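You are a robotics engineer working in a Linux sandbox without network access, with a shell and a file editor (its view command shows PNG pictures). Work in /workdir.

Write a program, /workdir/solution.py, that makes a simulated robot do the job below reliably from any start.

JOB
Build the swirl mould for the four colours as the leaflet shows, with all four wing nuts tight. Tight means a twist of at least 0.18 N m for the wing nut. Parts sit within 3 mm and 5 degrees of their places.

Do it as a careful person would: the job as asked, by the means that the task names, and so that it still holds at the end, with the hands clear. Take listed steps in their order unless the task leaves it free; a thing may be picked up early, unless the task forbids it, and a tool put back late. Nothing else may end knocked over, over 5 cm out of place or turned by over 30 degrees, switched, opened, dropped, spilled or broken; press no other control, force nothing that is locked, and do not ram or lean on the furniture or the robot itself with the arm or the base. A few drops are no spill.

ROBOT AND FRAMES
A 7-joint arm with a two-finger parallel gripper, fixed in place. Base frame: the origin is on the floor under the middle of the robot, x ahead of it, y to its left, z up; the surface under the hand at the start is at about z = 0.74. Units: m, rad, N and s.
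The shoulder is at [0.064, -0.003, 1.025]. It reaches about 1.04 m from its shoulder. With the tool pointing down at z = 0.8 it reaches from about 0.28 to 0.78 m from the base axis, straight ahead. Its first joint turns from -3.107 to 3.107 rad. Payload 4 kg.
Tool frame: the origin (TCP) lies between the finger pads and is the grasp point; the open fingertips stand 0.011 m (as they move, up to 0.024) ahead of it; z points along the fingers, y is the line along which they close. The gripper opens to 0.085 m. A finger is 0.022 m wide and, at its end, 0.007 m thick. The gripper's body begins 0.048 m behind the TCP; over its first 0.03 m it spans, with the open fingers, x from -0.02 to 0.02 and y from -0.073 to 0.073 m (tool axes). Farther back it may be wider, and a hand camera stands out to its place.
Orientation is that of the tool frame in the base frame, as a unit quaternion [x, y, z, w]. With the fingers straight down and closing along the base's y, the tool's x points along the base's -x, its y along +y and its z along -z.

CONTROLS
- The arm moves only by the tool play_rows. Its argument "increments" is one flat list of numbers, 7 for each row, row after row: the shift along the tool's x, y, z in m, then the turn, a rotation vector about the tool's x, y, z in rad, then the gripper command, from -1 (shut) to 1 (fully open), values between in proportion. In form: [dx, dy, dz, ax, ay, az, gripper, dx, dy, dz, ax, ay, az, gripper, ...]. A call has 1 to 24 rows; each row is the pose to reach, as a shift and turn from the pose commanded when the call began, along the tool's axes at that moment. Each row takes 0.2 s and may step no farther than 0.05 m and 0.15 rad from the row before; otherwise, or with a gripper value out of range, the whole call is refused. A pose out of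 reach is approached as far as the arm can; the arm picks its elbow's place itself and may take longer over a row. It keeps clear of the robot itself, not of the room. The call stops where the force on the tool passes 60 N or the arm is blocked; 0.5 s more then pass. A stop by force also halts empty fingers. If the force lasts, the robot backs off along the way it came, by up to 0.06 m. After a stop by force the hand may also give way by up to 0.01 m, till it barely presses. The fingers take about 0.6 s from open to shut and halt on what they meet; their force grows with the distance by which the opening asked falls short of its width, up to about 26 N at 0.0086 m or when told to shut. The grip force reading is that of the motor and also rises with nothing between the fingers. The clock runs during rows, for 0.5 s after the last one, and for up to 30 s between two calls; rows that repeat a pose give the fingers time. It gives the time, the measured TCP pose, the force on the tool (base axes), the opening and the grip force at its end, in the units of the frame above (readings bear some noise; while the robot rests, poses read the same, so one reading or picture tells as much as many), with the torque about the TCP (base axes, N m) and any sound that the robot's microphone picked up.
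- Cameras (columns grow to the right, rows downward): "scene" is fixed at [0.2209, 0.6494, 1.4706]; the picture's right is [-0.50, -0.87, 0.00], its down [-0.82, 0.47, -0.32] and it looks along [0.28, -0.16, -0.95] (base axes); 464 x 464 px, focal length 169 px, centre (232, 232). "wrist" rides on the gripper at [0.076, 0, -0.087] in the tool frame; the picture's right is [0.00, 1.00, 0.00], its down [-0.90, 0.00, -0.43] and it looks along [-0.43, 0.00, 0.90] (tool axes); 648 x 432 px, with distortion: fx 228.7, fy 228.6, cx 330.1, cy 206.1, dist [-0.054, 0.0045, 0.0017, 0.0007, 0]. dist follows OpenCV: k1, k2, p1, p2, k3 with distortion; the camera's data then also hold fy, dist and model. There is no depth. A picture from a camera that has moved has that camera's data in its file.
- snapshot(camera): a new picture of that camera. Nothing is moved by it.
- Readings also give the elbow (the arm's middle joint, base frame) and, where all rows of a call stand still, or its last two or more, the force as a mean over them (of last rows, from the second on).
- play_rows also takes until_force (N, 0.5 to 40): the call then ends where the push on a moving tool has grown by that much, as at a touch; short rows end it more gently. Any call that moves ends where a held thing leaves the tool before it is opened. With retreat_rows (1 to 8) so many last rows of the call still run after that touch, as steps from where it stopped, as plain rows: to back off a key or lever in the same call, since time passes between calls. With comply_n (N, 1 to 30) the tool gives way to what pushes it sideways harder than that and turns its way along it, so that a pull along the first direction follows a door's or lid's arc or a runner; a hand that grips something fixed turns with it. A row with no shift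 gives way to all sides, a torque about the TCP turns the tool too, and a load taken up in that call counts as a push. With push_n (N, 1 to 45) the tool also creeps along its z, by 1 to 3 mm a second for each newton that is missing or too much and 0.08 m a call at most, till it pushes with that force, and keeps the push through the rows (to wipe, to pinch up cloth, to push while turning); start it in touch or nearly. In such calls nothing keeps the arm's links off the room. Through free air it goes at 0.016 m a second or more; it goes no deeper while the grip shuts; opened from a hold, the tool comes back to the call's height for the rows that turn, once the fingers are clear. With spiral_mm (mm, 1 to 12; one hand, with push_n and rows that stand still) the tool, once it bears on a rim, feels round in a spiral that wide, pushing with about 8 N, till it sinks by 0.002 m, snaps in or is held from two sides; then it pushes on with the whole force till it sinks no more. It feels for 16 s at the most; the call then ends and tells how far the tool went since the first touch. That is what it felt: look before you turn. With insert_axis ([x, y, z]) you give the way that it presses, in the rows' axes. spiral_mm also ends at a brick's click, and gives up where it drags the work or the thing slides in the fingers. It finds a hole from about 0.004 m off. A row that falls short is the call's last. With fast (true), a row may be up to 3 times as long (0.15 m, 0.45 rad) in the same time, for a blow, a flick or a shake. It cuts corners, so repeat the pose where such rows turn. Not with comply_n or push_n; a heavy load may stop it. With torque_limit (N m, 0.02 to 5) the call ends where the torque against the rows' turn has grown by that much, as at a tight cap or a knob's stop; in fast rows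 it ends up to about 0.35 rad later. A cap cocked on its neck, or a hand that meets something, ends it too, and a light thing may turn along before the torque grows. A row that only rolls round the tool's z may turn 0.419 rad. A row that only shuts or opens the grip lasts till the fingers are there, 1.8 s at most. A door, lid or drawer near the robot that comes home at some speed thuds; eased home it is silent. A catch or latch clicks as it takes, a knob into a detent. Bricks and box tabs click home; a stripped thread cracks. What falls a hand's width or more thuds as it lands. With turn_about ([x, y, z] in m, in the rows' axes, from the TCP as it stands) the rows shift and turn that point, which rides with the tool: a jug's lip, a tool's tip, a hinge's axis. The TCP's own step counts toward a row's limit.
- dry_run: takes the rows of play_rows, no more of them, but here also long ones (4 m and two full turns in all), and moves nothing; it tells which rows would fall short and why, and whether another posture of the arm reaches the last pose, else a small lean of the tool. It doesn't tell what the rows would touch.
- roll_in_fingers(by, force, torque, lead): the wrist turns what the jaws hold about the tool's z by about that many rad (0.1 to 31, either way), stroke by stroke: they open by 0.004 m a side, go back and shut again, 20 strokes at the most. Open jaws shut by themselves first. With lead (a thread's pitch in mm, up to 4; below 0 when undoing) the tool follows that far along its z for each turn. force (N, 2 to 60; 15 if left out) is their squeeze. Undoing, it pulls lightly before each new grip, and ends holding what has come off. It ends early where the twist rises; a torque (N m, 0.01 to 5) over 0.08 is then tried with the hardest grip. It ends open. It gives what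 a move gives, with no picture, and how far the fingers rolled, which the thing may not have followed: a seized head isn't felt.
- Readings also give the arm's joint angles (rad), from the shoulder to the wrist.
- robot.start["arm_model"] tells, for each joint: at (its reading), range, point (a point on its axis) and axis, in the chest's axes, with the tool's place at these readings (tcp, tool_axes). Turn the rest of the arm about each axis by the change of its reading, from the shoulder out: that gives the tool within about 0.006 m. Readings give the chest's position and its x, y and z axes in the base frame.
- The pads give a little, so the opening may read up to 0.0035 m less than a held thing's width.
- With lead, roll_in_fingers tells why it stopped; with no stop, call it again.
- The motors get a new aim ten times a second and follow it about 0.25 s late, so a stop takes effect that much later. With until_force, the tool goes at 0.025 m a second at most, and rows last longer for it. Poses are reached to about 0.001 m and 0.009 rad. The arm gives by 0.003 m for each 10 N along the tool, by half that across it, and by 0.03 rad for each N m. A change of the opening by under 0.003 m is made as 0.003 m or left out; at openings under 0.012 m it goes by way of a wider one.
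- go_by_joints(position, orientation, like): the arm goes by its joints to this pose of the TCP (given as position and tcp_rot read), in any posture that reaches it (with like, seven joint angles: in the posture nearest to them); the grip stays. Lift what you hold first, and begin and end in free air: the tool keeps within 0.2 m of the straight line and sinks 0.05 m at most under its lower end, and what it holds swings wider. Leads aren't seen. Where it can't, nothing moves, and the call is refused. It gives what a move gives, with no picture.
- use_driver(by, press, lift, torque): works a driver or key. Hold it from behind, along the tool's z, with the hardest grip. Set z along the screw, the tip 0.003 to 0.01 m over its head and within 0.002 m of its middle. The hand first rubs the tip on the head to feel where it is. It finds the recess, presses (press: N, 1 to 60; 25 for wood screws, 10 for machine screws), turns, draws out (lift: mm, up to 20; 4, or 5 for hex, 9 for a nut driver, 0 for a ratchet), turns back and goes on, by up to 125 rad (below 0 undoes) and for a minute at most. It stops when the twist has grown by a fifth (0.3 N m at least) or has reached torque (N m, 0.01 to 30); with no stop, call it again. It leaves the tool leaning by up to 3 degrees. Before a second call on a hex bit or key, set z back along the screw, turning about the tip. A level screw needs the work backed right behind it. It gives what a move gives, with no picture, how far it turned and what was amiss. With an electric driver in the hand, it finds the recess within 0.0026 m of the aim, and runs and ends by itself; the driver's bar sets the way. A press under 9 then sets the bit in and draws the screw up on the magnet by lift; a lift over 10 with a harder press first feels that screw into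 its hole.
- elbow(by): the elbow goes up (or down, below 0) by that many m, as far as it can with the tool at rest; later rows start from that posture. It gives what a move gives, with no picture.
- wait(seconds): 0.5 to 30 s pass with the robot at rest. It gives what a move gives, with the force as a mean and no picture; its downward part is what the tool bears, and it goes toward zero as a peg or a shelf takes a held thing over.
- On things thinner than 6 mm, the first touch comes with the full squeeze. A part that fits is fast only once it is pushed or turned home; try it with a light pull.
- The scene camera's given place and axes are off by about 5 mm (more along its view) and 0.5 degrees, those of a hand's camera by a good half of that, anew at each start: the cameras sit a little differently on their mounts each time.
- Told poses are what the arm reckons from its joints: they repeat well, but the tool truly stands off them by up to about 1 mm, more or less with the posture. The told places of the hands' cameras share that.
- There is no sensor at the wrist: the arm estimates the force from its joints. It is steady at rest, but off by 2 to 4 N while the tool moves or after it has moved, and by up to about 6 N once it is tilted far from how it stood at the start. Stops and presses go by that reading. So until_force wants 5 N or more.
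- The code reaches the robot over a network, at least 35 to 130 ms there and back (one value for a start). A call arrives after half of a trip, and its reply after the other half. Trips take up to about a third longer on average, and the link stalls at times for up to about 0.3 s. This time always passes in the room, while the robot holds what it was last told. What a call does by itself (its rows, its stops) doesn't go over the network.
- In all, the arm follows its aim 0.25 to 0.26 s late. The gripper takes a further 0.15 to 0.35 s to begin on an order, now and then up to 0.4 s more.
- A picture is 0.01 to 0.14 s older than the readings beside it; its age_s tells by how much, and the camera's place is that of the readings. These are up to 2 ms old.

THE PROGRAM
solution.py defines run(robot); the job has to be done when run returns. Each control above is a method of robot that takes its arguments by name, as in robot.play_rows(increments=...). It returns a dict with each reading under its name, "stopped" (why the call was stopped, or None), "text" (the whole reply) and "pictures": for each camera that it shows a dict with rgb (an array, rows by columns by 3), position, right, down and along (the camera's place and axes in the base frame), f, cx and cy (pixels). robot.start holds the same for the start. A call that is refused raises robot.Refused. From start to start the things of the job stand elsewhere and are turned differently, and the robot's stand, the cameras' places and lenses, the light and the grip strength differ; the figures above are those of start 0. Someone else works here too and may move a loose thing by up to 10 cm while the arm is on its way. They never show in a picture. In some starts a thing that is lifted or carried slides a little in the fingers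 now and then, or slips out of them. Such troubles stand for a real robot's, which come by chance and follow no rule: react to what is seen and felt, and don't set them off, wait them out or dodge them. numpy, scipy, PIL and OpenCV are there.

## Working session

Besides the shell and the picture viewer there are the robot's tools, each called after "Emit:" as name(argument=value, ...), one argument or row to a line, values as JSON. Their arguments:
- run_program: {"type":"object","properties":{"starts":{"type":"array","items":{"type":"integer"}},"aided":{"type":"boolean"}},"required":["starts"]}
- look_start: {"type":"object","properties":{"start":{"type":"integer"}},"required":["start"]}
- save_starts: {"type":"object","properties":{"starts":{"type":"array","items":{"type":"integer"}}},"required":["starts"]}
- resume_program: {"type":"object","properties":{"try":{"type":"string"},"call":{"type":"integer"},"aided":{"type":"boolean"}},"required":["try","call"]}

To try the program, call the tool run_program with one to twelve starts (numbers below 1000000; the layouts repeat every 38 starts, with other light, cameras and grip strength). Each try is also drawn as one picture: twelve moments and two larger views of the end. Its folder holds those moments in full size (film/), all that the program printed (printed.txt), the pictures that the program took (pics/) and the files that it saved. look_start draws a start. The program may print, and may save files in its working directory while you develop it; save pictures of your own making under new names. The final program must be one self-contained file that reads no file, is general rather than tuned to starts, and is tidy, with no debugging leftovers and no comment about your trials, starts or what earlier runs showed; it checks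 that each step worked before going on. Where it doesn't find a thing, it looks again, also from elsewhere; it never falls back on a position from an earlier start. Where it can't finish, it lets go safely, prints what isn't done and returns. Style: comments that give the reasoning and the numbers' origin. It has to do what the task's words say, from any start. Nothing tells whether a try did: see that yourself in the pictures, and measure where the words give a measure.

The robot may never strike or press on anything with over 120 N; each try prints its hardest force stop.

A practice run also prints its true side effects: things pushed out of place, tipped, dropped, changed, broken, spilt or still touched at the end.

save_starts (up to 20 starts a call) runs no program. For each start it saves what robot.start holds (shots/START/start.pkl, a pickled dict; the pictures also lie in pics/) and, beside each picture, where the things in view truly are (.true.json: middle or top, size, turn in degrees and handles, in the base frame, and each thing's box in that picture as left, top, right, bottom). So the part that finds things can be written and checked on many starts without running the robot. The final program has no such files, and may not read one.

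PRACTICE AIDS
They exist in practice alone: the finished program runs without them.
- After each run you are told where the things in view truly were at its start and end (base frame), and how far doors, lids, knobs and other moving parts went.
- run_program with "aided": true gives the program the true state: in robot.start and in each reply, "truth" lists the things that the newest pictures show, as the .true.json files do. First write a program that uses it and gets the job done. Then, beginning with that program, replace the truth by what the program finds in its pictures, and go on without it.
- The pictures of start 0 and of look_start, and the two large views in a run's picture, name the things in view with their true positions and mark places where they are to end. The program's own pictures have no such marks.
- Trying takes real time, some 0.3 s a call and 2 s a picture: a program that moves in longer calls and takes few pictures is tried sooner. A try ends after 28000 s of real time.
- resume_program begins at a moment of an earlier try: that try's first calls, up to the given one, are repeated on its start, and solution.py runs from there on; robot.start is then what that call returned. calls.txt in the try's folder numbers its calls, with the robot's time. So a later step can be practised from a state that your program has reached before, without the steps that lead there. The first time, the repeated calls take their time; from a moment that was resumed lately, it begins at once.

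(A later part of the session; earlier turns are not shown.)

```bash
cd /workdir && cat src/40_vision.py src/50_plan.py
```

```text
# ---------------------------------------------------------------------------
# Seeing: pictures from the hand camera, and the fit of a shape's edges to them.
# ---------------------------------------------------------------------------


def sample(image, pixels, how=cv2.INTER_LINEAR):
    """Values of an image at a two-dimensional array of (column, row) pairs."""
    return cv2.remap(image, pixels.astype(np.float32), None, how, borderMode=cv2.BORDER_REPLICATE)


class Picture:
    def __init__(self, data, tool, opening, mount):
        self.rgb = np.asarray(data["rgb"], np.float32)
        self.focal = np.array([data["f"], data.get("fy", data["f"])])
        self.centre = np.array([data["cx"], data["cy"]]) - 0.5  # told from the first pixel's corner
        self.distortion = data.get("dist", np.zeros(5))
        self.tool, self.opening = tool, opening
        self.hand = placed(np.vstack([fingers(opening), BODY]), self.tool)
        self.set_mount(mount)

    def set_mount(self, mount):
        self.place = self.tool @ mount
        self.eye = self.place[:3, 3]

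    def project(self, points):
        """Pixels of points in the base frame. Points behind or far beside the camera land off the picture."""
        local = (points - self.eye) @ self.place[:3, :3]
        x, y = np.moveaxis(np.clip(local[..., :2] / np.maximum(local[..., 2:], 1e-3), -2.2, 2.2), -1, 0)
        k1, k2, p1, p2 = self.distortion[:4]
        square = x * x + y * y
        radial = 1 + square * (k1 + k2 * square)
        bent = np.stack([x * radial + 2 * p1 * x * y + p2 * (square + 2 * x * x),
                         y * radial + 2 * p2 * x * y + p1 * (square + 2 * y * y)], axis=-1)
        return bent * self.focal + self.centre

    def inside(self, pixels, margin=3):
        rows, columns = self.rgb.shape[:2]
        return np.all((pixels > margin) & (pixels < (columns - 1 - margin, rows - 1 - margin)), axis=-1)


def camera_place(data):
    axes = np.c_[data["right"], data["down"], data["along"]]
    return pose(data["position"], Rotation.from_matrix(axes).as_rotvec())


def seen_edges(shape, T, picture, others):
    """Points and tangents, in the shape's frame, of the edges that the picture should show."""
    points, tangents, one, other = shape.edges.transpose(1, 0, 2)
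    sight = unit(carry(inv(T), picture.eye) - points)
    sideways = np.cross(tangents, sight)
    points = points + shape.radii[:, None] * unit(sideways)
    # A face seen at under 3 degrees, or an edge seen end on, gives no line of its own.
    keep = (np.maximum((one * sight).sum(1), (other * sight).sum(1)) > 0.05) | (shape.radii != 0)
    keep &= (np.linalg.norm(sideways, axis=1) > 0.2) & picture.inside(picture.project(carry(T, points)))
    boxes = np.vstack([placed(shape.cores, T), others, NO_BOXES if shape.name == "pads" else picture.hand])
    lifted = points + 1.5 * MM * sight
    keep[keep] = ~hidden(carry(T, lifted[keep]), picture.eye, boxes)
    return points[keep], tangents[keep]


PROFILE_STEP = 0.25  # px


class Trace:
    """One picture's contrast across a shape's edges, and how each edge moves as the shape does."""

    def __init__(self, picture, points, tangents, frame, reach):
        self.pixels = picture.project(points)
        along = unit(picture.project(points + 0.1 * MM * tangents) - self.pixels)
        self.across = along[:, ::-1] * (1, -1)
        moves = picture.project(points + 0.1 * MM * np.eye(3)[:, None]) - self.pixels
        self.pull = (moves * self.across).sum(2).T / (0.1 * MM)
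        self.points = points
        self.rates = self.rates_in(frame)
        self.offsets = np.arange(-reach, reach + 1e-6, PROFILE_STEP)
        taps = np.arange(-reach - 0.5, reach + 0.5 + 1e-6, PROFILE_STEP)
        line = self.pixels[:, None] + taps[:, None] * self.across[:, None]
        profile = sum(sample(picture.rgb, line + k * along[:, None], cv2.INTER_CUBIC) for k in (-1, 0, 1)) / 3
        change = np.linalg.norm(profile[:, 4:] - profile[:, :-4], axis=2)
        # Contrast is taken against the brightness, so that dark parts count too.
        self.contrast = change / (profile[:, 2:-2].mean(2) + 40)
        self.change = change

    def rates_in(self, frame):
        """Pixels that each edge moves for a shift along, or a turn about, the axes of a frame."""
        axes = frame[:3, :3]
        return np.hstack([self.pull @ axes, np.cross(self.points - frame[:3, 3], self.pull) @ axes])

    def peaks(self):
        """Offset of the edge nearest to each sample, in px, and its contrast."""
        rows = np.arange(len(self.change))
        last = len(self.offsets) - 2
        at = np.argmax(self.change * np.exp(-0.5 * (self.offsets / self.offsets[-1]) ** 2), axis=1).clip(1, last)
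        for _ in range(3):
            at = (at + np.argmax(self.change[rows[:, None], at[:, None] + (-1, 0, 1)], axis=1) - 1).clip(1, last)
        before, top, after = self.change[rows[:, None], at[:, None] + (-1, 0, 1)].T
        fine = np.clip(0.5 * (before - after) / np.minimum(before - 2 * top + after, -1e-6), -1, 1)
        return self.offsets[at] + PROFILE_STEP * fine, self.contrast[rows, at] * (top >= np.maximum(before, after))


Fit = namedtuple("Fit", "pose support count")
FAINT = 0.09  # contrast of an edge that is just told from the grain


def settle(lines, change, spread):
    """One step of least squares. Faint edges and those far from the model count little."""
    rates = np.vstack([line.rates for line in lines]) * spread
    offsets, contrast = np.hstack([line.peaks() for line in lines])
    weighted = rates.T * contrast**2 / (contrast**2 + FAINT**2) / (1 + (offsets / (0.3 * lines[0].offsets[-1])) ** 2)
    return change + spread * np.linalg.solve(weighted @ rates + np.eye(len(spread)), weighted @ offsets - change / spread)


def best_change(lines, spread):
    """The change, within the spread, that brings most contrast under the edges: a narrowing random search."""
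    rates = np.vstack([line.rates for line in lines])
    contrast = np.vstack([line.contrast for line in lines])
    some = slice(None, None, len(rates) // 500 + 1)
    rates, merit = rates[some], (contrast / (contrast + 2 * FAINT))[some]
    merit[:, [0, -1]] = 0
    rows, middle = np.arange(len(rates)), merit.shape[1] // 2
    random = np.random.default_rng(0)
    best = np.zeros((1, len(spread)))
    for scale in (1.0, 0.4, 0.15):
        trials = np.vstack([best, random.normal(best[random.integers(len(best), size=1200)], scale)])
        at = np.rint((trials * spread) @ rates.T / PROFILE_STEP + middle).astype(int).clip(0, 2 * middle)
        best = trials[np.argsort(0.002 * (trials**2).sum(1) - merit[rows, at].mean(1))[:12]]
    return best[0] * spread


def fit(shape, T, pictures, others, spread, frame=None, search=6):
    """Lays the shape's edges on the pictures, starting from the pose T.

    spread holds how far T may be off: three shifts and three turns in the given frame, or else
    about the shape's middle. A search over that range, up to `search` px, picks the right lines; least squares
    then settles on them. support is the share of the expected edges that were found in place.
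    """
    spread = np.asarray(spread, float)
    if frame is None:
        frame = pose(carry(T, corners(shape.boxes).mean(0)))
    seen = [(picture, *seen_edges(shape, T, picture, others)) for picture in pictures]
    seen = [entry for entry in seen if len(entry[1]) >= 6]
    if not seen:
        return Fit(T, 0.0, 0)

    def posed(change):
        return frame @ pose(change[:3], change[3:]) @ inv(frame) @ T

    def traces(change, reach):
        now = posed(change)
        return [Trace(picture, carry(now, points), tangents @ now[:3, :3].T, frame, reach)
                for picture, points, tangents in seen]

    change = best_change(traces(np.zeros(6), search), spread) if search else np.zeros(6)
    for reach in (2.5, 1.75, 1.5):
        change = settle(traces(change, reach), change, spread)
    lines = traces(change, 1.5)
    offsets, contrast = np.hstack([line.peaks() for line in lines])
    return Fit(posed(settle(lines, change, spread)), np.mean((np.abs(offsets) < 0.8) & (contrast > FAINT)), len(offsets))


def calibrate(pictures, mount, base=None, others=NO_BOXES):
    """The camera's true place on the hand, from pictures taken with open jaws.

    The finger pads fix where it sits. The base, which lies flat and stays put from one picture to
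    the next, fixes how it is turned. The unknowns are six for the mount and six for the base.
    """
    spread = np.array([4 * MM] * 3 + [0.4 * DEG] * 3 + [5 * MM, 5 * MM, 1 * MM, 0.03 * DEG, 0.03 * DEG, 1 * DEG])
    change = np.zeros(12)
    shape = pads(pictures[0].opening)
    for reach in (12, 2.5, 2.5, 1.75, 1.5, 1.5):
        blocks = []
        for picture in pictures:
            picture.set_mount(mount @ pose(change[:3], change[3:6]))
            targets = [(shape, picture.tool, NO_BOXES, 0)]
            if base is not None:
                targets.append((BASE, base @ pose(change[6:9], change[9:]), others, 1))
            for target, T, boxes, loose in targets:
                points, tangents = seen_edges(target, T, picture, boxes)
                if len(points) > 20:
                    line = Trace(picture, carry(T, points), tangents @ T[:3, :3].T, T, reach)
                    line.rates = np.hstack([-line.rates_in(picture.place), loose * line.rates])
                    blocks.append(line)
        change = settle(blocks, change, spread) if reach < 3 else best_change(blocks, spread / 2)
    return mount @ pose(change[:3], change[3:6])


# ---------------------------------------------------------------------------
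# Planning: what stands where, how a part can be held, and the ways between.
# ---------------------------------------------------------------------------


class Thing:
    def __init__(self, shape, T):
        self.shape, self.pose = shape, T
        self.seat = None  # its place in the base's frame, once it is built in

    @property
    def boxes(self):
        return placed(self.shape.boxes, self.pose)


class World:
    def __init__(self, table, half):
        """table is the pose of the top's middle, with x away from the robot; half holds its half sizes."""
        self.table, self.half = table, half
        self.things = []
        self.keep_out = NO_BOXES  # no part is set down here
        # Room walls and a cupboard stand right at the table's ends and back, so those edges count as walls.
        x, y = half / MM
        self.room = placed(np.vstack([box((-x - 300, x), (-y, y), (-100, 0)), box((x, x + 200), (-y, y), (0, 900)),
                                      box((-x - 300, x), (y, y + 200), (0, 900)),
                                      box((-x, x), (-y - 200, -y), (0, 900))]), table)

    def all_of(self, shape):
        return [thing for thing in self.things if thing.shape is shape]

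    def loose(self, shape):
        return [thing for thing in self.all_of(shape) if thing.seat is None]

    def built(self, shape=None):
        return [thing for thing in self.things if thing.seat is not None and shape in (None, thing.shape)]

    @property
    def base(self):
        return self.all_of(BASE)[0]

    def move_mould(self, T):
        change = T @ inv(self.base.pose)
        for thing in self.built():
            thing.pose = change @ thing.pose

    def boxes(self, *without):
        return np.vstack([NO_BOXES] + [thing.boxes for thing in self.things if thing not in without])

    def obstacles(self, *without):
        """Heights are known better than places, so these are sunk by 2 mm: MARGIN then leaves 1 mm overhead."""
        return placed(np.vstack([self.room, self.boxes(*without)]), shift(z=-2 * MM))

    def on_table(self, points, margin):
        return np.all(np.abs(carry(inv(self.table), points)[..., :2]) < self.half - margin, axis=-1)


MARGIN = 3 * MM
STAND_OFF = 0.06  # the hand looks from this far back before it takes hold
PULL_OUT = 0.035  # more than the deepest holder, 25 mm
OVERHEAD = TABLE + 0.135  # nothing but the leaflet stands higher than the mould's 114 mm

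Grasp = namedtuple("Grasp", "pose width cost")
ACROSS = {"x": turn_z(np.pi / 2), "y": np.eye(4), "z": turn_x(np.pi / 2)}


def grasps(shape, axis, width, contact, bites, cost=0.0, leans=range(-70, 71, 10)):
    """Holds across one of the part's axes. The pads' tips pass the contact point by a bite (mm); a short one costs."""
    found = []
    for lean, bite, flip in itertools.product(leans, bites, (0, np.pi)):
        T = (pose(np.array(contact) * MM) @ ACROSS[axis] @ turn_y(np.pi - lean * DEG)
             @ shift(z=bite * MM - fingertip(width * MM)) @ turn_z(flip))
        if clearance(placed(hand((width + 1) * MM), T), shape.boxes) > 0:
            found.append(Grasp(T, width * MM, cost + 0.04 * (bites[0] - bite)))
    return found


def half_turn(axis, height):
    return shift(z=height * MM) @ pose(turn=np.pi * np.eye(3)["xyz".index(axis)]) @ shift(z=-height * MM)


AROUND = range(-180, 180, 10)
# The first hold of each part is the usual one. The others serve where it lies on its side or far off.
GRASPS = {
    WALL: [grasp for x in (0, -20, 20) for grasp in grasps(WALL, "y", 20, (x, 0, 55), (16,), abs(x) / 50)]
    + grasps(WALL, "z", 70, (0, 0, 35), (7, 3), 1, AROUND),
    PIN: grasps(PIN, "y", 10, (0, 0, 95), (5, 2)) + grasps(PIN, "y", 10, (0, 0, 85), (3, 0), 0.5),
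    END: grasps(END, "y", 12, (0, 0, 57), (12,)) + grasps(END, "y", 12, (-33, 0, 57), (10,), 0.5)
    + grasps(END, "y", 12, (33, 0, 57), (10,), 0.5) + grasps(END, "z", 70, (0, 0, 35), (4, 0, -3), 1, AROUND),
    DIVIDER: grasps(DIVIDER, "y", 3, (TAB_X, 0, 84), (11, 7)),
    COMB: grasps(COMB, "y", 22, (0, 0, 22), (3.5, 1, -2), 0, AROUND)
    + [grasp for x in (-53, 53) for grasp in grasps(COMB, "z", 11, (x, 0, 22.5), (8, 3), 1, (-90, 90))],
    BAR: [grasp for x in (0, -17, 17, -34, 34)
          for grasp in grasps(BAR, "y", 30, (x, 0, 4), (2.5, 0.5, -1.5, -3.5), abs(x) / 60)],
    NUT: grasps(NUT, "x", 34.6, (0, 0, 15), (7, 5, 3, 1, -1), 0, AROUND) + grasps(NUT, "z", 20.8, (0, 0, 10.4), (5, 2, -1), 1, AROUND),
}
# Turns that leave a part looking the same.
SAME = {
    WALL: [np.eye(4), half_turn("y", 35)],
    PIN: [turn_z(angle * DEG) @ flip for angle in range(0, 360, 15) for flip in (np.eye(4), half_turn("y", 50))],
    END: [np.eye(4), half_turn("y", 35)],
    DIVIDER: [np.eye(4)],
    COMB: [np.eye(4), turn_z(np.pi)],
    BAR: [np.eye(4)] + [half_turn(axis, 4) for axis in "xyz"],
    NUT: [np.eye(4), turn_z(np.pi)],
}
# Tilts, in degrees about its length, from which a part let go on the table falls upright.
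# Both stay well under the angle at which it would tip the other way, some 35 degrees.
TILTS = {COMB: (0, -16, 16, -24, 24), NUT: (0, -10, 10, -18, 18)}


def strain(T):
    """How awkward a pose is for the arm: infinite out of reach, and growing near the joints' stops."""
    angles = joints(T)
    if angles is None:
        return np.inf
    nearness = 1 - np.minimum(angles - JOINT_LOW, JOINT_HIGH - angles) / (1, 0.2, 1, 0.3, 0.5, 0.3, 0.8)
    return (np.maximum(nearness, 0) ** 2).sum()


def effort(tool, rise):
    """Cost of a tool pose that is reached along the fingers and left straight up, or the other way round."""
    cost = strain(tool) if tool[2, 2] < 0.05 else np.inf
    if cost < np.inf:
        cost = max(cost, strain(tool @ shift(z=-STAND_OFF)), strain(moved(tool, rise * UP)))
    return cost + 2 * (1 + tool[2, 2])


def opening_for(tool, width, rise, obstacles):
    """The widest useful opening with which the hand fits in at this pose, or None."""
    def free(opening, poses):
        boxes = hand(opening)
        return all(clearance(placed(boxes, T), obstacles, 2 * MARGIN) >= MARGIN for T in poses)

    if free(width, [moved(tool, far * UP) for far in spaced(0, rise, 0.03)]):
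        for spare in (22 * MM, 14 * MM, 8 * MM):
            if free(min(width + spare, WIDEST), [tool @ shift(z=-far) for far in spaced(0, STAND_OFF, 0.02)]):
                return min(width + spare, WIDEST)
    return None


Stop = namedtuple("Stop", "cost part opening")  # the part's pose where the hand takes or leaves it
Move = namedtuple("Move", "cost grasp take leave")


def best_stop(shape, poses, grasp, rise, obstacles):
    """The cheapest of a part's poses, and of their look-alikes, that the hand can serve with this grasp."""
    options = [(effort(T @ same @ grasp.pose, rise) + 4 * (1 - abs(T[2, 2])), T @ same) for T in poses for same in SAME[shape]]
    for cost, T in sorted(options, key=lambda option: option[0]):
        opening = opening_for(T @ grasp.pose, grasp.width, rise, obstacles) if cost < np.inf else None
        if opening:
            return Stop(cost + 30 * (grasp.width + 22 * MM - opening), T, opening)
    return None


def best_move(shape, start, goals, rise, obstacles, choice):
    """The cheapest way to carry a part from its pose to one of the goals in one grasp, or None."""
    def least(grasp):
        return grasp.cost + sum(2 + 2 * min((T @ same @ grasp.pose)[2, 2] for T in poses for same in SAME[shape][:4])
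                                for poses in ([start], goals))

    best = None
    for bound, grasp in sorted(((least(grasp), grasp) for grasp in choice), key=lambda option: option[0]):
        if best and bound >= best.cost:
            break
        take = best_stop(shape, [start], grasp, PULL_OUT, obstacles)
        leave = take and best_stop(shape, goals, grasp, rise, obstacles)
        if leave and (not best or grasp.cost + take.cost + leave.cost < best.cost):
            best = Move(grasp.cost + take.cost + leave.cost, grasp, take, leave)
    return best


def resting(shape, T, height=TABLE):
    """T raised or lowered till the shape's lowest corner is at this height."""
    return moved(T, (height - corners(placed(shape.boxes, T))[:, 2].min()) * UP)


def free_spots(world, thing, count=5):
    """Places on the bare table, within easy reach and with most room around them."""
    boxes = np.vstack([world.boxes(thing), world.keep_out])
    probe = box((-1, 1), (-1, 1), (0, 60))
    grid = [from_polar(azimuth, radius, TABLE, 0)[:3, 3] for radius in np.arange(0.34, 0.68, 0.02)
            for azimuth in np.arange(-2, 2.6, 0.02 / radius)]
    rated = [(np.abs(np.hypot(*(spot - SHOULDER)[:2]) - 0.52) / 5 - clearance(placed(probe, pose(spot)), boxes, 0.09), spot)
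             for spot in grid if world.on_table(spot, 0.05)]
    spots = []
    for _, spot in sorted(rated, key=lambda option: option[0]):
        if len(spots) < count and all(np.linalg.norm(spot - other) > 0.05 for other in spots):
            spots.append(spot)
    return spots


def set_down_poses(world, thing, spot, turn):
    """A part's poses on a spot, turned so and then all the way round, where it keeps clear of other things."""
    boxes = np.vstack([world.boxes(thing), world.keep_out])
    poses = [resting(thing.shape, pose(spot) @ turn_z(yaw * DEG) @ turn) for yaw in range(0, 360, 15)]
    poses = [moved(T, (spot - corners(placed(thing.shape.boxes, T)).mean(0)) * (1, 1, 0)) for T in poses]
    return [T for T in poses if clearance(placed(thing.shape.boxes, T), boxes) > 0.012
            and world.on_table(corners(placed(thing.shape.boxes, T)), 0.015).all()]


def best_set_down(world, thing):
    """A move onto the bare table that stands the part up or, failing that, brings it nearer as it lies."""
    shape, obstacles = thing.shape, world.obstacles(thing)
    upright = [turn_x(tilt * DEG) for tilt in TILTS.get(shape, (0,))]
    on_end = [turn_y(np.pi / 2)] if shape is END else []  # lying flat, an end can only be stood on its short side
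    spots = free_spots(world, thing)
    for turns, spot in itertools.product((upright, on_end, [moved(thing.pose, -thing.pose[:3, 3])]), spots):
        poses = [T for turn in turns for T in set_down_poses(world, thing, spot, turn)]
        move = poses and best_move(shape, thing.pose, poses, PULL_OUT, obstacles, GRASPS[shape])
        if move:
            return move
    return None


def climb(T, height, radius):
    """Poses from T up to a height, drawn in towards the robot where the reach ends, and at last to the radius."""
    polar = to_polar(T)
    poses = [T]
    for polar[2] in spaced(polar[2], max(height, polar[2]), 0.02)[1:]:
        while joints(from_polar(*polar)) is None and polar[1] > 0.4:
            polar[1] -= 0.005
        poses.append(from_polar(*polar))
    polar[1] = min(polar[1], radius)
    return poses + [from_polar(*polar)]


def route(start, goal, load, obstacles):
    """Rows up, across and down that keep the load (boxes in the tool frame) clear, or None."""
    def room(T):
        return clearance(placed(load, T), obstacles, 0.02)

    def level(T):
        return T[2, 3] + OVERHEAD - corners(placed(load, T))[:, 2].min()

    def fine(poses, least):
        angles = [joints(T) for T in poses[1:]]
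        return (all(a is not None for a in angles) and np.abs(np.diff(angles, axis=0)).max(initial=0) < 0.7
                and all(room(T) > least for T in poses))

    for extra, radius in itertools.product((0, 0.04, 0.09, 0.15), (1, 0.58, 0.46)):
        up, down = (climb(T, level(T) + extra, radius) for T in (start, goal))
        across = [at_height(T, max(T[2, 3], level(T))) for T in arc(up[-1], down[-1])]
        if (fine(up, min(room(start), 0.012) - 2 * MM) and fine(down, min(room(goal), 0.012) - 2 * MM)
                and fine(across, min(room(up[-1]), room(down[-1])) - 5 * MM)):
            # The arm lags and would cut the corners, so it gets a row to catch up at each.
            return rows_along(up) + [up[-1]] + rows_along(across) + [down[-1]] + rows_along(down[::-1])
    return None
```

```bash
cd /workdir && cat src/60_mould.py src/70_hands.py dev/aid.py dev/main1.py
```

```text
# ---------------------------------------------------------------------------
# The mould: where each part belongs, in the base's frame.
# ---------------------------------------------------------------------------

RIM = PLATE + WALL_HEIGHT  # the top of walls, ends and dividers
PIN_FOOT = 10


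def seat_at(x, y, z, yaw):
    return pose(np.array([x, y, z]) * MM, (0, 0, yaw * DEG))


# The leaflet's steps. The +y side of walls and ends, with the grooves, looks inwards. The outer
# dividers have their tabs at one end and the middle one at the other.
SEATS = {
    WALL: [seat_at(0, -ROW_Y, PLATE, 0), seat_at(0, ROW_Y, PLATE, 180)],
    PIN: [seat_at(0, y, PIN_FOOT, 0) for y in (-ROW_Y, ROW_Y)],
    END: [seat_at(END_X, 0, PLATE, 90), seat_at(-END_X, 0, PLATE, -90)],
    DIVIDER: [seat_at(0, -PITCH, PLATE, 0), seat_at(0, 0, PLATE, 180), seat_at(0, PITCH, PLATE, 0)],
    COMB: [seat_at(0, 0, RIM - 17, 90)],
    BAR: [seat_at(x, 0, RIM, 90) for x in (-STUD_X, STUD_X)],
    NUT: [seat_at(x, y, RIM + 8, 0) for x, y in STUDS],
}
# How far above its seat a part first meets what it has to slide over or into.
ENTRY = {WALL: (STUD_TOP - PLATE) * MM, PIN: (RIM - PIN_FOOT) * MM, END: WALL_HEIGHT * MM, DIVIDER: WALL_HEIGHT * MM,
         COMB: (PIN_FOOT + 100 - RIM) * MM, BAR: (STUD_TOP - RIM) * MM, NUT: (STUD_TOP - RIM - 8) * MM}
HOVER = 7 * MM  # above the entry, while the part is lined up
# The parts that guide another one in, and how far from its middle they do so.
GUIDES = {PIN: (WALL, 0), END: (WALL, 46 * MM), DIVIDER: (END, 108 * MM), COMB: (PIN, ROW_Y * MM)}
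SCREW_REACH = 0.68  # a nut is turned with the tool straight down, which reaches 0.69 m at that height


def open_seats(world, shape):
    return [seat for seat in SEATS[shape] if not any(thing.seat is seat for thing in world.built())]


def lined_up(world, shape, seat):
    """A seat in the robot's frame, shifted and turned by the play that its guides have taken up."""
    T = world.base.pose @ seat
    if shape not in GUIDES:
        return T
    kind, half = GUIDES[shape]
    offsets = []
    for side in (-1, 1):
        point = carry(T, (side * half, 0, RIM * MM - seat[2, 3]))
        guide = min(world.built(kind), key=lambda thing: np.linalg.norm(thing.pose[:2, 3] - point[:2]))
        drawn = upright_like(guide, world.base.pose @ guide.seat)
        offsets.append((carry(guide.pose @ inv(drawn), point) - point) @ T[:3, :3])
    (x0, y0, _), (x1, y1, _) = offsets
    return T @ shift((x0 + x1) / 2, (y0 + y1) / 2) @ turn_z((y1 - y0) / (2 * half) if half else 0)


def upright_like(thing, T):
    """The look-alike of the pose T that is nearest to the thing's own."""
    return min((T @ same for same in SAME[thing.shape]), key=lambda other: gap(other, thing.pose)[1])


def stud_reach(T):
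    return np.hypot(*(carry(T, [(x * MM, y * MM, 0) for x, y in STUDS]) - SHOULDER)[:, :2].T).max()


def haul_path(world, movable):
    """Poses of the base for a short slide that brings all studs within reach, past all but the movable things."""
    start = world.base.pose
    boxes = world.boxes(*world.built(), *movable)
    least = min(4 * MM, clearance(placed(BASE.boxes, start), boxes) - 0.5 * MM)
    along, aside = (world.table[:3, axis] for axis in (0, 1))

    def slid(pull, side, turn):
        return moved(start @ turn_z(turn), side * aside - pull * along)

    def free(T):
        plate = placed(BASE.boxes, T)
        return clearance(plate, boxes, 0.01) > least and world.on_table(corners(plate), 0.01).all()

    options = itertools.product(np.arange(0, 0.25, 0.01), np.arange(-20, 21) * 4 * MM, np.arange(-30, 31) * 2 * DEG)
    for pull, side, turn in sorted(options, key=lambda option: np.hypot(np.hypot(*option[:2]), 0.1 * option[2])):
        goal = slid(pull, side, turn)
        if stud_reach(goal) < SCREW_REACH - 4 * MM and free(goal):
            for via in (slid(share * pull, side, turn) for share in (1, 0.5, 0)):
                path = rows_along([start, via, goal], 0.01)
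                if all(free(T) for T in path):
                    return path
    return None
# ---------------------------------------------------------------------------
# Handling: look, take, carry, slide home.
# ---------------------------------------------------------------------------


class Trouble(Exception):
    """A step did not go as planned. The builder then looks again and plans anew."""


def spread(side, up, tilt, turn):
    """How far a pose may be off, from mm and degrees."""
    return np.array([side * MM, side * MM, up * MM, tilt * DEG, tilt * DEG, turn * DEG])


def joined(things, T):
    """Several things as one shape with its origin at T."""
    whole = Shape("mould", "grey", 0)
    for thing in things:
        local = inv(T) @ thing.pose
        edges = thing.shape.edges @ local[:3, :3].T
        edges[:, 0] += local[:3, 3]
        whole.edges, whole.radii = np.vstack([whole.edges, edges]), np.append(whole.radii, thing.shape.radii)
        whole.boxes = whole.cores = np.vstack([whole.cores, placed(thing.shape.cores, local)])
    return whole


def farthest(shape, A, B, axes=(1, 1, 1)):
    """How far a shape's corners lie apart at most between two poses."""
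    points = corners(shape.boxes)
    return np.linalg.norm((carry(A, points) - carry(B, points)) * axes, axis=1).max()


SEEN = 0.5  # share of its edges that a thing shows when it is where the fit has it
TOUCH = 7  # N; the force reading is off by up to 4 N on the move
CREEP = 8 * MM  # rows this short end gently at a touch


class Hands:
    def __init__(self, robot):
        self.robot = robot
        self.arm = Arm(robot)
        self.mount = inv(self.arm.tcp) @ camera_place(robot.start["pictures"]["wrist"])
        self.world = None
        self.held = None
        self.grip = self.taken = None  # the held thing's pose in the tool frame: as last seen, and as taken

    def look(self):
        data = self.robot.snapshot(camera="wrist")["pictures"]["wrist"]
        if self.held:
            self.held.pose = self.arm.tcp @ self.grip
        return Picture(data, self.arm.tcp, self.arm.opening, self.mount)

    def follow(self, rows, jaws=None):
        """A move through free air, which has to arrive."""
        stopped = self.arm.play(rows, jaws)
        if stopped or np.any(np.greater(gap(self.arm.tcp, rows[-1]), (4 * MM, 2 * DEG))):
            self.arm.aim = self.arm.aim if stopped else self.arm.tcp
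            raise Trouble(f"the arm did not get where it should ({stopped or 'it fell short'})")
        self.arm.sync()

    def go(self, target, jaws=None):
        self.follow(rows_along([self.arm.aim, target]), jaws)

    def travel(self, goal, jaws=None):
        load = hand(max(self.arm.opening, jaws or 0))
        if self.held:
            load = np.vstack([load, placed(self.held.shape.boxes, self.grip)])
        rows = route(self.arm.aim, goal, load, self.world.obstacles(self.held))
        if not rows:
            raise Trouble("there is no clear way")
        self.follow(rows, jaws)

    def locate(self, thing, picture):
        """One picture tells little of depth, so the thing keeps its height and tilt."""
        found = fit(thing.shape, thing.pose, [picture], self.world.boxes(thing), spread(3, 0.2, 0.2, 3), search=10)
        if found.support < SEEN:
            raise Trouble(f"the {thing.shape.name} is not where it was")
        thing.pose = found.pose

    def locate_held(self, picture):
        """A held part sits as it was taken, unless the picture agrees clearly better with its having slid."""
        shape, others = self.held.shape, self.world.boxes(self.held)
        pads_at = picture.tool @ shift(z=fingertip(picture.opening) - 8 * MM)

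        def attempt(slide, turn, search):
            play = [slide * MM, 0.3 * MM, slide * MM, 0.4 * DEG, turn * DEG, 0.4 * DEG]
            return fit(shape, picture.tool @ self.taken, [picture], others, play, pads_at, search)

        found, slid = attempt(0.6, 0.3, 4), attempt(3, 3, 14)
        if slid.support > found.support + 0.1:
            found, self.taken = slid, inv(picture.tool) @ slid.pose
        if found.support < SEEN:
            raise Trouble(f"the {shape.name} has moved in the fingers")
        self.held.pose, self.grip = found.pose, inv(picture.tool) @ found.pose

    def locate_mould(self, picture, parts=()):
        """Fits the mould as a whole, then each of these parts within its play."""
        world = self.world
        built = world.built()
        T = pose((*world.base.pose[:2, 3], TABLE), heading(world.base.pose[:3, 0]) * UP)
        found = fit(joined(built, world.base.pose), T, [picture], world.boxes(*built), spread(2, 0.4, 0.05, 1))
        if found.support < SEEN:
            raise Trouble("the mould is not where it was")
        world.move_mould(found.pose)
        for thing in parts:
            T = upright_like(thing, world.base.pose @ thing.seat)
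            found = fit(thing.shape, T, [picture], world.boxes(thing), spread(0.7, 0.05, 0.05, 0.4), search=4)
            if found.support > SEEN and found.count > 15:
                thing.pose = found.pose

    def take(self, thing, move):
        thing.pose = move.take.part
        self.travel(thing.pose @ move.grasp.pose @ shift(z=-STAND_OFF), move.take.opening)
        self.locate(thing, self.look())
        tool = thing.pose @ move.grasp.pose
        self.go(tool @ shift(z=-0.035))
        if self.arm.go(tool, step=CREEP, until_force=TOUCH) and gap(self.arm.tcp, tool)[0] > 2.5 * MM:
            raise Trouble(f"the fingers met something on their way to the {thing.shape.name}")
        self.arm.set_jaws(0)
        if not -4.5 * MM < self.arm.opening - move.grasp.width < 2 * MM:
            raise Trouble(f"the fingers missed the {thing.shape.name}")
        # The pads square the part up; along them it stays where the arm found it.
        off = inv(self.arm.tcp) @ tool
        self.held = thing
        self.grip = self.taken = pose(off[:3, 3] * (1, 0, 1), rotvec(off) * (0, 1, 0)) @ inv(move.grasp.pose)

    def lift(self, height):
        self.follow(rows_along([self.arm.aim, moved(self.arm.aim, height * UP)], 0.015))

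    def let_go(self, opening):
        self.held.pose, self.held = self.arm.tcp @ self.grip, None
        self.arm.set_jaws(opening)
        self.follow(rows_along([self.arm.aim, self.arm.aim @ shift(z=-STAND_OFF)], 0.02))

    def sink(self, height, pushes=1):
        """Lowers the held part's origin to a height, pushing on past so many touches. Tells if it got there."""
        for _ in range(pushes):
            above = (self.arm.tcp @ self.grip)[2, 3] - height
            self.arm.go(moved(self.arm.aim, -(above + 1.5 * MM) * UP), step=CREEP, until_force=TOUCH)
            if (self.arm.tcp @ self.grip)[2, 3] < height + 2 * MM:
                return True
        return False

    def set_down(self, move):
        thing = self.held
        self.travel(moved(move.leave.part, PULL_OUT * UP) @ inv(self.grip))
        self.locate_held(self.look())
        self.go(moved(move.leave.part, 0.01 * UP) @ inv(self.grip))
        self.sink(move.leave.part[2, 3])
        self.let_go(move.leave.opening)
        if thing.pose[2, 2] > 0.9:
            thing.pose = resting(thing.shape, pose(thing.pose[:3, 3], heading(thing.pose[:3, 0]) * UP))

    def line_up(self, seat, same, nudge):
        """Brings the held part over its seat. Both show in the same picture, so the camera's errors cancel."""
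        shape = self.held.shape
        guides = self.world.built(GUIDES[shape][0]) if shape in GUIDES else []
        for _ in range(4):
            picture = self.look()
            self.locate_held(picture)
            self.locate_mould(picture, guides)
            home = moved(lined_up(self.world, shape, seat), nudge)
            target = moved(home, (ENTRY[shape] + HOVER) * UP) @ same
            far, angle = gap(self.held.pose, target)
            if angle > 0.5 * DEG:
                self.go(target @ inv(self.grip))
                continue
            # The arm aims in steps of half a degree. What is left of the turn is evened out about the part's foot.
            foot = inv(same)[:3, 3]
            offset = carry(target, foot) - carry(self.held.pose, foot)
            if np.hypot(*offset[:2]) > 0.5 * MM or offset[2] < -3 * MM:
                self.go(moved(self.arm.aim, self.arm.tcp[:3, 3] + offset - self.arm.aim[:3, 3]))
            if far < 3 * MM:
                break
        return home @ same

    def slide_in(self, seat, move, depth):
        """Lines the held part up and lowers it by depth past the entry. Where it catches, it tries a little aside."""
        shape = self.held.shape
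        same = inv(self.world.base.pose @ seat) @ move.leave.part
        same = min(SAME[shape], key=lambda other: gap(other, same)[1])
        self.travel(moved(self.world.base.pose @ seat @ same, (ENTRY[shape] + HOVER + 0.015) * UP) @ inv(self.grip))
        for x, y in [(0, 0), (0, 0), (1, 0), (-1, 0), (0, 1), (0, -1), (1, 1), (-1, -1), (1, -1), (-1, 1)]:
            home = self.line_up(seat, same, self.world.base.pose[:3, :3] @ (x, y, 0) * 0.9 * MM)
            entry = home[2, 3] + ENTRY[shape]
            if self.sink(entry - min(depth, 7 * MM)):
                # A long part that catches at one end turns in the fingers without any force to speak of.
                before = self.grip
                self.locate_held(self.look())
                if farthest(shape, before, self.grip) < 3 * MM and self.sink(entry - depth, 3):
                    return home
            self.lift(entry + HOVER - (self.arm.tcp @ self.grip)[2, 3])
        raise Trouble(f"the {shape.name} does not go in")
import pickle, time, sys
LOG=open('log.txt','w')
def log(*a):
    print(*a,file=LOG,flush=True)
KIND={'mould base':BASE,'brass pin':PIN,'long mould wall':WALL,'slotted mould end':END,'divider':DIVIDER,'spacer comb':COMB,'clamp bar':BAR,'wing nut':NUT,'divider board':DIVIDER_BOARD,'mould wall board':WALL_BOARD,'swirl mould leaflet':LEAFLET}
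def true_pose(t):
    s=KIND[t['name']]; T=pose(t['centre'],(0,0,t['yaw']*DEG))
    if s is BAR: T=T@turn_z(np.pi/2)
    if s is LEAFLET: return at_height(T,0.74)@shift(0,-0.0965,0.003)@turn_x(55*DEG)
    if t['tilt']>45: T=T@turn_x(np.pi/2)
    return T@shift(z=-t['size'][2]/2)
def fmt(T): return f"{np.round(T[:3,3]/MM,1).tolist()} {np.round(rotvec(T)/DEG,2).tolist()}"
class Spy:
    def __init__(s,robot):
        s.r=robot; s.start=robot.start; s.Refused=robot.Refused; s.n=0; s.truth=[]
    def __getattr__(s,name):
        f=getattr(s.r,name)
        def g(**k):
            o=f(**k); s.n+=1
            if name=='snapshot':
                tr=o.get('truth',[]); s.truth=tr['things'] if isinstance(tr,dict) else tr
                log(f'#{s.n} snapshot')
            elif name=='dry_run': log(f'#{s.n} dry',o['text'])
            else:
                kk={a:b for a,b in k.items() if a!='increments'}
                log(f"#{s.n} {name} {len(k.get('increments',[]))//7} {kk or ''} t={o['time_s']} p={o['position']} F={o['force']} M={o['ft_torque']} op={o['opening']} ff={o['finger_force']} j3={o['joint angles'][2]} {o['stopped'] or ''}",{a:b for a,b in o.items() if a not in('stopped','text','time_s','position','tcp_rot','force','ft_torque','opening','finger_force','joint angles','elbow','chest position','chest axes','pictures','truth') and not a.startswith('joints allow')} or '')
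            return o
        return g
_fit=fit; FITS=open('fits.pkl','wb'); NPIC=[0]
_look=Hands.look
def look(self):
    p=_look(self); NPIC[0]+=1; p.k=NPIC[0]
    pickle.dump(('pic',p.k,p.tool,p.opening,self.mount,self.robot.n),FITS); FITS.flush()
    return p
Hands.look=look
def fit(shape,T,pictures,others,spread,axes=None,search=6,**k):
    f=_fit(shape,T,pictures,others,spread,axes,search,**k)
    if len(pictures)<3:
        log(f'   fit {shape.name} p{pictures[0].k} n={f.count} s={f.support:.2f} d={fmt(inv(T)@f.pose)}')
        pickle.dump(('fit',[p.k for p in pictures],shape.name if shape.name!='mould' else (shape.edges.astype(np.float32),shape.radii.astype(np.float32),shape.cores),T,others.astype(np.float32),spread,axes,search,f.pose,f.support),FITS); FITS.flush()
    return f
def table_from_scene(st):
    sc=st['pictures']['scene']
    p=Picture(sc,np.eye(4),0.085,camera_place(sc))
    xs=np.arange(-0.8,1.5,0.005); X,Y=np.meshgrid(xs,xs)
    px=p.project(np.dstack([X,Y,0*X+TABLE])); o=sample(p.rgb,px)*p.inside(px)[...,None]
    l=np.log(o+4); a=l[...,0]-l[...,1]; b=l[...,1]-l[...,2]
    m=((a>0.08)&(a<0.6)&(b>0.15)&(b<0.75)).astype(np.uint8)
    m=cv2.morphologyEx(m,cv2.MORPH_OPEN,np.ones((5,5)))
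    n,lab,stt,c=cv2.connectedComponentsWithStats(cv2.dilate(m,np.ones((9,9))))
    k=1+np.argmax(stt[1:,4])
    pts=np.c_[X[(lab==k)&(m>0)],Y[(lab==k)&(m>0)]].astype(np.float32)
    r=cv2.minAreaRect(pts); ang=round(r[2]%90/45)%2*45*DEG
    u=np.array([np.cos(ang),np.sin(ang)]); v=np.array([-u[1],u[0]])
    far=np.percentile(pts@u,99.8); right=np.percentile(pts@v,0.3)
    return pose((*((far-0.4)*u+(right+0.66)*v),TABLE),(0,0,ang)),np.array([0.4,0.66])
def snap(shape,T):
    k=np.argmax(abs(T[2,:3])); ax=T[:3,k]*np.sign(T[2,k])
    if ax[2]<np.cos(2.5*DEG): return T
    c=carry(T,corners(shape.boxes).mean(0)); U=pose(c,np.cross(ax,UP))@pose(-c)@T
    low=corners(placed(shape.boxes,U))[:,2].min()-TABLE; lev=round(low/0.008)*0.008
    return resting(shape,U,TABLE+lev) if abs(lev-low)<0.003 else T
def aided_survey(h):
    w=h.world=World(*table_from_scene(h.robot.start)); pics=[]; truth={}
    az=heading(w.table[:3,0])
    for a,roll in ((-30,90),(-12,90),(6,90),(24,90),(30,-90),(12,-90),(-6,-90)):
        h.follow(rows_along(arc(h.arm.aim,from_polar(az+a*DEG,0.55,1.07,roll*DEG)))); pics.append(h.look())
        for t in h.robot.truth: truth[(t['name'],tuple(t['centre']))]=t
    w.things=[Thing(KIND[t['name']],true_pose(t)) for t in truth.values() if t['name'] in KIND]
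    w.base.seat=np.eye(4)
    h.mount=calibrate(pics,h.mount,w.base.pose,w.boxes(w.base))
    for p in pics: p.set_mount(h.mount)
    for t in w.things:
        if t.shape in GRASPS or t.shape is BASE:
            inits=[t.pose]
            if t.shape is NUT and abs(t.pose[2,2])<0.5: inits.append(t.pose@half_turn('x',10.4))
            t.pose=max((fit(t.shape,T,pics,w.boxes(t),spread(2,2,3,2)) for T in inits),key=lambda f:f.support).pose
            t.pose=snap(t.shape,t.pose)
    log([t.shape.name for t in w.things])
def save_state(h,name):
    pickle.dump(dict(table=h.world.table,half=h.world.half,mount=h.mount,aim=h.arm.aim,jaws=h.arm.jaws,n=h.robot.n,
        things=[(t.shape.name,t.pose,None if t.seat is None else (-1 if t.shape is BASE else [s is t.seat for s in SEATS[t.shape]].index(True))) for t in h.world.things]),open(name,'wb'))
    log('STATE',name,'after call',h.robot.n)
def load_state(robot,name):
    d=pickle.load(open(name,'rb')); h=Hands.__new__(Hands); h.robot=robot; h.arm=Arm(robot); h.arm.aim=d['aim']; h.arm.jaws=d['jaws']; h.mount=d['mount']; h.held=h.grip=None
    h.world=World(d['table'],d['half']); S={s.name:s for s in KIND.values()}; robot.n=d['n']
    for n,T,k in d['things']:
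        t=Thing(S[n],T); t.seat=None if k is None else np.eye(4) if k<0 else SEATS[S[n]][k]; h.world.things.append(t)
    return h
def haul(h):
    w=h.world; mov=w.loose(NUT)+w.loose(COMB); path=haul_path(w,mov)
    wall=w.built(WALL)[0]; rel=inv(w.base.pose)@wall.pose
    move=best_move(WALL,wall.pose,[path[-1]@rel],0.01,w.obstacles(wall,w.base,*mov),GRASPS[WALL])
    h.take(wall,move); tool=inv(w.base.pose)@h.arm.aim
    log('haul',gap(path[0],path[-1]))
    h.arm.play([T@tool for T in path],until_force=25)
    w.move_mould(h.arm.tcp@inv(tool)); h.let_go(move.take.opening)
    h.locate_mould(h.look(),w.built(WALL))
def run(robot):
    robot=Spy(robot); h=Hands(robot); aided_survey(h); w=h.world
    for shape in list(SEATS)[:-1]:
        while open_seats(w,shape):
            if w.built(WALL) and stud_reach(w.base.pose)>SCREW_REACH: haul(h)
            opts=[(best_move(shape,t.pose,[w.base.pose@seat],ENTRY[shape]+HOVER,w.obstacles(t),GRASPS[shape]),t,seat) for t in w.loose(shape) for seat in open_seats(w,shape)]
            move,t,seat=min((o for o in opts if o[0]),key=lambda o:o[0].cost)
            log('=====',shape.name,fmt(move.grasp.pose),move.take.opening,move.leave.opening)
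            h.take(t,move); h.lift(PULL_OUT)
            home=h.slide_in(seat,move,ENTRY[shape]); h.let_go(move.leave.opening)
            t.seat=seat; t.pose=home; pic=h.look(); h.locate_mould(pic,[x for x in w.built() if x is not w.base])
            log('RESULT',shape.name,fmt(inv(upright_like(t,w.base.pose@seat))@t.pose))
            save_state(h,f'state{len(w.built())}.pkl')
```

```bash
cd /workdir && cat dev/data.py dev/show.py lg.sh build.sh; ls runs runs/015_start0 | head -60; tail -5 runs/015_start0/calls.txt
```

```text
import sys,pickle; sys.path.insert(0,'/workdir'); sys.path.insert(0,'/workdir/dev')
from lib import *
import lib
from show import sheet
np.set_printoptions(suppress=True,linewidth=200,precision=3)
KIND={'mould base':BASE,'brass pin':PIN,'long mould wall':WALL,'slotted mould end':END,'divider':DIVIDER,'spacer comb':COMB,'clamp bar':BAR,'wing nut':NUT,'divider board':DIVIDER_BOARD,'mould wall board':WALL_BOARD,'swirl mould leaflet':LEAFLET}
def true_pose(t):
    s=KIND[t['name']]; T=pose(t['centre'],(0,0,t['yaw']*DEG))
    if s is BAR: T=T@turn_z(np.pi/2)
    if s is LEAFLET: return at_height(T,0.74)@shift(0,-0.0965,0.003)@turn_x(55*DEG)
    if t['tilt']>45: T=T@turn_x(np.pi/2)
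    return T@shift(z=-t['size'][2]/2)
def tcp_of(r): return pose(r['position'],Rotation.from_quat(r['tcp_rot']).as_rotvec())
def load(i):
    d=pickle.load(open(f'/workdir/data/s{i}.pkl','rb'))
    M=inv(tcp_of(d['start']))@camera_place(d['start']['pictures']['wrist'])
    pics=[Picture(x['pic'],tcp_of(x['reply']),x['reply']['opening'],M) for x in d['data']]
    th=[(KIND[t['name']],true_pose(t),t) for t in d['truth'] if t['name'] in KIND]
    return pics,th,M,d
def draw(pic,items,others=None,sc=2,col=(255,255,0)):
    im=cv2.resize(pic.rgb,None,fx=sc,fy=sc,interpolation=cv2.INTER_CUBIC).clip(0,255).astype(np.uint8)
    for k,it in enumerate(items):
        s,T=it[:2]
        o=np.vstack([NO_BOXES]+[placed(x[0].boxes,x[1]) for j,x in enumerate(items) if j!=k])
        P,_=seen_edges(s,T,pic,o)
        for u in (pic.project(carry(T,P))+0.5)*sc-0.5: cv2.circle(im,(int(u[0]*16),int(u[1]*16)),12,col,-1,cv2.LINE_AA,4)
    return im
def wire(im,pic,boxes,sc=2,col=(255,0,0)):
    for b in boxes:
        c=corners(b[None])
        for i,j in itertools.combinations(range(8),2):
            if bin(i^j).count('1')==1:
                u=(pic.project(np.linspace(c[i],c[j],6))+0.5)*sc-0.5
                if pic.inside(u/sc,-100).all(): cv2.polylines(im,[(u*16).astype(np.int32)],False,col,1,cv2.LINE_AA,4)
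    return im
def things(i):
    import json
    th={}
    for c in ('scene','wrist'):
        for t in json.load(open(f'/workdir/shots/{i}/pics/000_{c}.true.json'))['things']:
            th[(t['name'],tuple(t['centre']))]=t
    return [(KIND[t['name']],true_pose(t),t) for t in th.values() if t['name'] in KIND]
COL={'base':(150,150,160),'wall':(255,255,255),'pin':(255,200,0),'end':(255,100,160),'divider':(0,200,200),'comb':(120,90,60),'bar':(200,200,255),'nut':(255,60,60),'leaflet':(200,200,120)}
def topview(items,extra=(),sc=500,x0=-0.25,y0=-0.55,n=1.5):
    im=np.zeros((int(n*sc),int(n*sc),3),np.uint8)
    px=lambda P:(np.c_[(y0+n-P[:,1])*sc,(x0+n-P[:,0])*sc]*16).astype(np.int32)
    cv2.circle(im,tuple(int(v) for v in px(SHOULDER[None])[0]),int(0.70*sc*16),(0,90,0),1,cv2.LINE_AA,4)
    for boxes,col in [(placed(it[0].boxes,it[1]),COL.get(it[0].name,(70,90,130))) for it in items]+list(extra):
        for b in boxes: cv2.polylines(im,[cv2.convexHull(px(corners(b[None])))],True,col,1,cv2.LINE_AA,4)
    return im
def table_from_scene(st):
    sc=st['pictures']['scene']
    p=Picture(sc,np.eye(4),0.085,camera_place(sc))
    xs=np.arange(-0.8,1.5,0.005); X,Y=np.meshgrid(xs,xs)
    px=p.project(np.dstack([X,Y,0*X+TABLE])); o=sample(p.rgb,px)*p.inside(px)[...,None]
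    l=np.log(o+4); a=l[...,0]-l[...,1]; b=l[...,1]-l[...,2]
    m=((a>0.08)&(a<0.6)&(b>0.15)&(b<0.75)).astype(np.uint8)
    m=cv2.morphologyEx(m,cv2.MORPH_OPEN,np.ones((5,5)))
    n,lab,stt,c=cv2.connectedComponentsWithStats(cv2.dilate(m,np.ones((9,9))))
    k=1+np.argmax(stt[1:,4])
    pts=np.c_[X[(lab==k)&(m>0)],Y[(lab==k)&(m>0)]].astype(np.float32)
    r=cv2.minAreaRect(pts); ang=round(r[2]%90/45)%2*45*DEG
    u=np.array([np.cos(ang),np.sin(ang)]); v=np.array([-u[1],u[0]])
    far=np.percentile(pts@u,99.8); right=np.percentile(pts@v,0.3)
    return pose((*((far-0.4)*u+(right+0.66)*v),TABLE),(0,0,ang)),np.array([0.4,0.66])
def true_world(i):
    import os
    st=pickle.load(open(f'/workdir/shots/{i}/start.pkl','rb'))
    w=World(*table_from_scene(st)); th=things(i)
    if os.path.exists(f'/workdir/data/s{i}.pkl'):
        for x in load(i)[1]:
            if not any(y[0] is x[0] and np.linalg.norm(np.subtract(x[2]['centre'],y[2]['centre']))<0.004 for y in th): th.append(x)
    w.things=[Thing(s,T) for s,T,t in th]
    def frame(P,Q):
        P=np.array(P)*MM; Q=np.array(Q); a=heading(Q[1]-Q[0])-heading(P[1]-P[0])
        T=turn_z(a); return moved(T,(*(Q.mean(0)[:2]-carry(T,(*P.mean(0),0))[:2]),TABLE))
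    side=lambda t:t.pose[:3,3]@w.table[:3,1]; depth=lambda t:t.pose[:3,3]@w.table[:3,0]
    if not w.all_of(WALL_BOARD): w.things.append(Thing(WALL_BOARD,frame([(35,-75),(35,75)],[t.pose[:3,3] for t in sorted(w.all_of(END),key=depth)])))
    if not w.all_of(DIVIDER_BOARD): w.things.append(Thing(DIVIDER_BOARD,frame([(103,0),(27,0)],[t.pose[:3,3] for t in sorted(w.all_of(DIVIDER),key=side)[::2]])))
    if not w.all_of(LEAFLET): w.things.append(Thing(LEAFLET,w.table@shift(0.07,0.05)@turn_z(-np.pi/2)@shift(z=0.003)@turn_x(55*DEG)))
    w.base.seat=np.eye(4)
    return w
SHAPES={s.name:s for s in KIND.values()}
class Run:
    def __init__(s,name):
        import glob
        s.dir=f'/workdir/runs/{name}'; s.files=sorted(glob.glob(s.dir+'/pics/*_wrist.png')); s.meta={}; s.fits=[]
        f=open(s.dir+'/fits.pkl','rb')
        try:
            while 1:
                r=pickle.load(f)
                if r[0]=='pic': s.meta[r[1]]=r[2:]
                else:
                    sh=SHAPES[r[2]] if isinstance(r[2],str) else Shape('mould','grey',0)
                    if sh.name=='mould': sh.edges,sh.radii,sh.boxes=[x.astype(float) for x in r[2]]; sh.cores=sh.boxes
                    s.fits.append(dict(k=r[1][0],ks=r[1],shape=sh,T=r[3],others=r[4].astype(float),spread=r[5],axes=r[6],search=r[7],out=r[8],support=r[9]))
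        except EOFError: pass
        s.files=s.files[len(s.files)-len(s.meta):]
    def pic(s,k,mount=None):
        import json
        f=s.files[k-1]; d=json.load(open(f[:-3]+'json')); d['rgb']=cv2.imread(f)[:,:,::-1]
        tool,op,M,n=s.meta[k]
        return Picture(d,tool,op,s.meta[max(s.meta)][2] if mount is None else mount)
    def show(s,k,sc=2,key='out'):
        p=s.pic(k); im=cv2.resize(p.rgb,None,fx=sc,fy=sc,interpolation=cv2.INTER_CUBIC).clip(0,255).astype(np.uint8)
        for f in s.fits:
            if k in f['ks']: dots(im,p,f['shape'],f[key],f['others'],sc,(0,255,255) if f['shape'].name=='mould' else (255,255,0))
        return im
def dots(im,p,shape,T,others,sc,col):
    P,_=seen_edges(shape,T,p,others)
    for u in (p.project(carry(T,P))+0.5)*sc-0.5: cv2.circle(im,(int(u[0]*16),int(u[1]*16)),14,col,-1,cv2.LINE_AA,4)
    return im
import cv2,numpy as np,os
def sheet(ims,out,cols,sc=1,labels=None):
    """ims: RGB"""
    if os.path.exists(out): os.remove(out)
    ims=[np.clip(i,0,255).astype(np.uint8) for i in ims]; ims=[np.dstack([i]*3) if i.ndim==2 else i[:,:,::-1] for i in ims]
    ims=[cv2.resize(i,None,fx=sc,fy=sc,interpolation=cv2.INTER_AREA if sc<1 else cv2.INTER_CUBIC) for i in ims]
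    h=max(i.shape[0] for i in ims); w=max(i.shape[1] for i in ims)
    ims=[np.ascontiguousarray(np.pad(i,((0,h-i.shape[0]),(0,w-i.shape[1]),(0,0)))) for i in ims]
    for i,l in zip(ims,labels or []): cv2.putText(i,str(l),(4,h-6),0,0.5,(0,255,255),1)
    while len(ims)%cols: ims.append(ims[0]*0)
    cv2.imwrite(out,np.vstack([np.hstack(ims[i:i+cols]) for i in range(0,len(ims),cols)]))
#!/bin/bash
# lg.sh run from to
sed -n "$2,$3p" runs/$1/log.txt | sed 's/play_rows/pr/; s/ j3=[-0-9.]*//; s/M=\[[^]]*\] //; s/{.mean force.*//; s/.until_force.: /uf/; s/the force on the tool changed by about/dF/; s/, /,/g' | grep -v snapshot | cut -c1-${4:-130}
#!/bin/bash
# build.sh                  -> the final program
# build.sh dev/x.py [...]   -> library + development files
cd /workdir
if [ -z "$1" ]; then cat src/*.py > solution.py; else cat $(ls src/*.py | grep -v 90_) "$@" > solution.py; fi
cat src/*.py > lib.py
python -c "import ast;ast.parse(open('solution.py').read())" && wc -l solution.py
runs:
003_start1
004_start10
005_start0
006_start0
007_start0
008_start1
008_start11
009_start11
010_start0
010_start1
010_start10
010_start11
010_start2
010_start3
010_start4
010_start5
010_start6
010_start7
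010_start8
010_start9
011_start11
012_start12
012_start13
012_start14
012_start17
012_start18
012_start19
012_start22
012_start28
012_start31
012_start33
012_start34
012_start35
013_start0
014_start0
015_start0

runs/015_start0:
calls.txt
film
film.png
fits.pkl
log.txt
pics
printed.txt
solution.py
state10.pkl
state11.pkl
state12.pkl
state13.pkl
state2.pkl
state3.pkl
state4.pkl
state5.pkl
state6.pkl
state7.pkl
state8.pkl
state9.pkl
232 353.1 s snapshot
233 354.3 s play_rows
234 356.3 s play_rows
235 358.4 s play_rows
236 358.4 s snapshot
```

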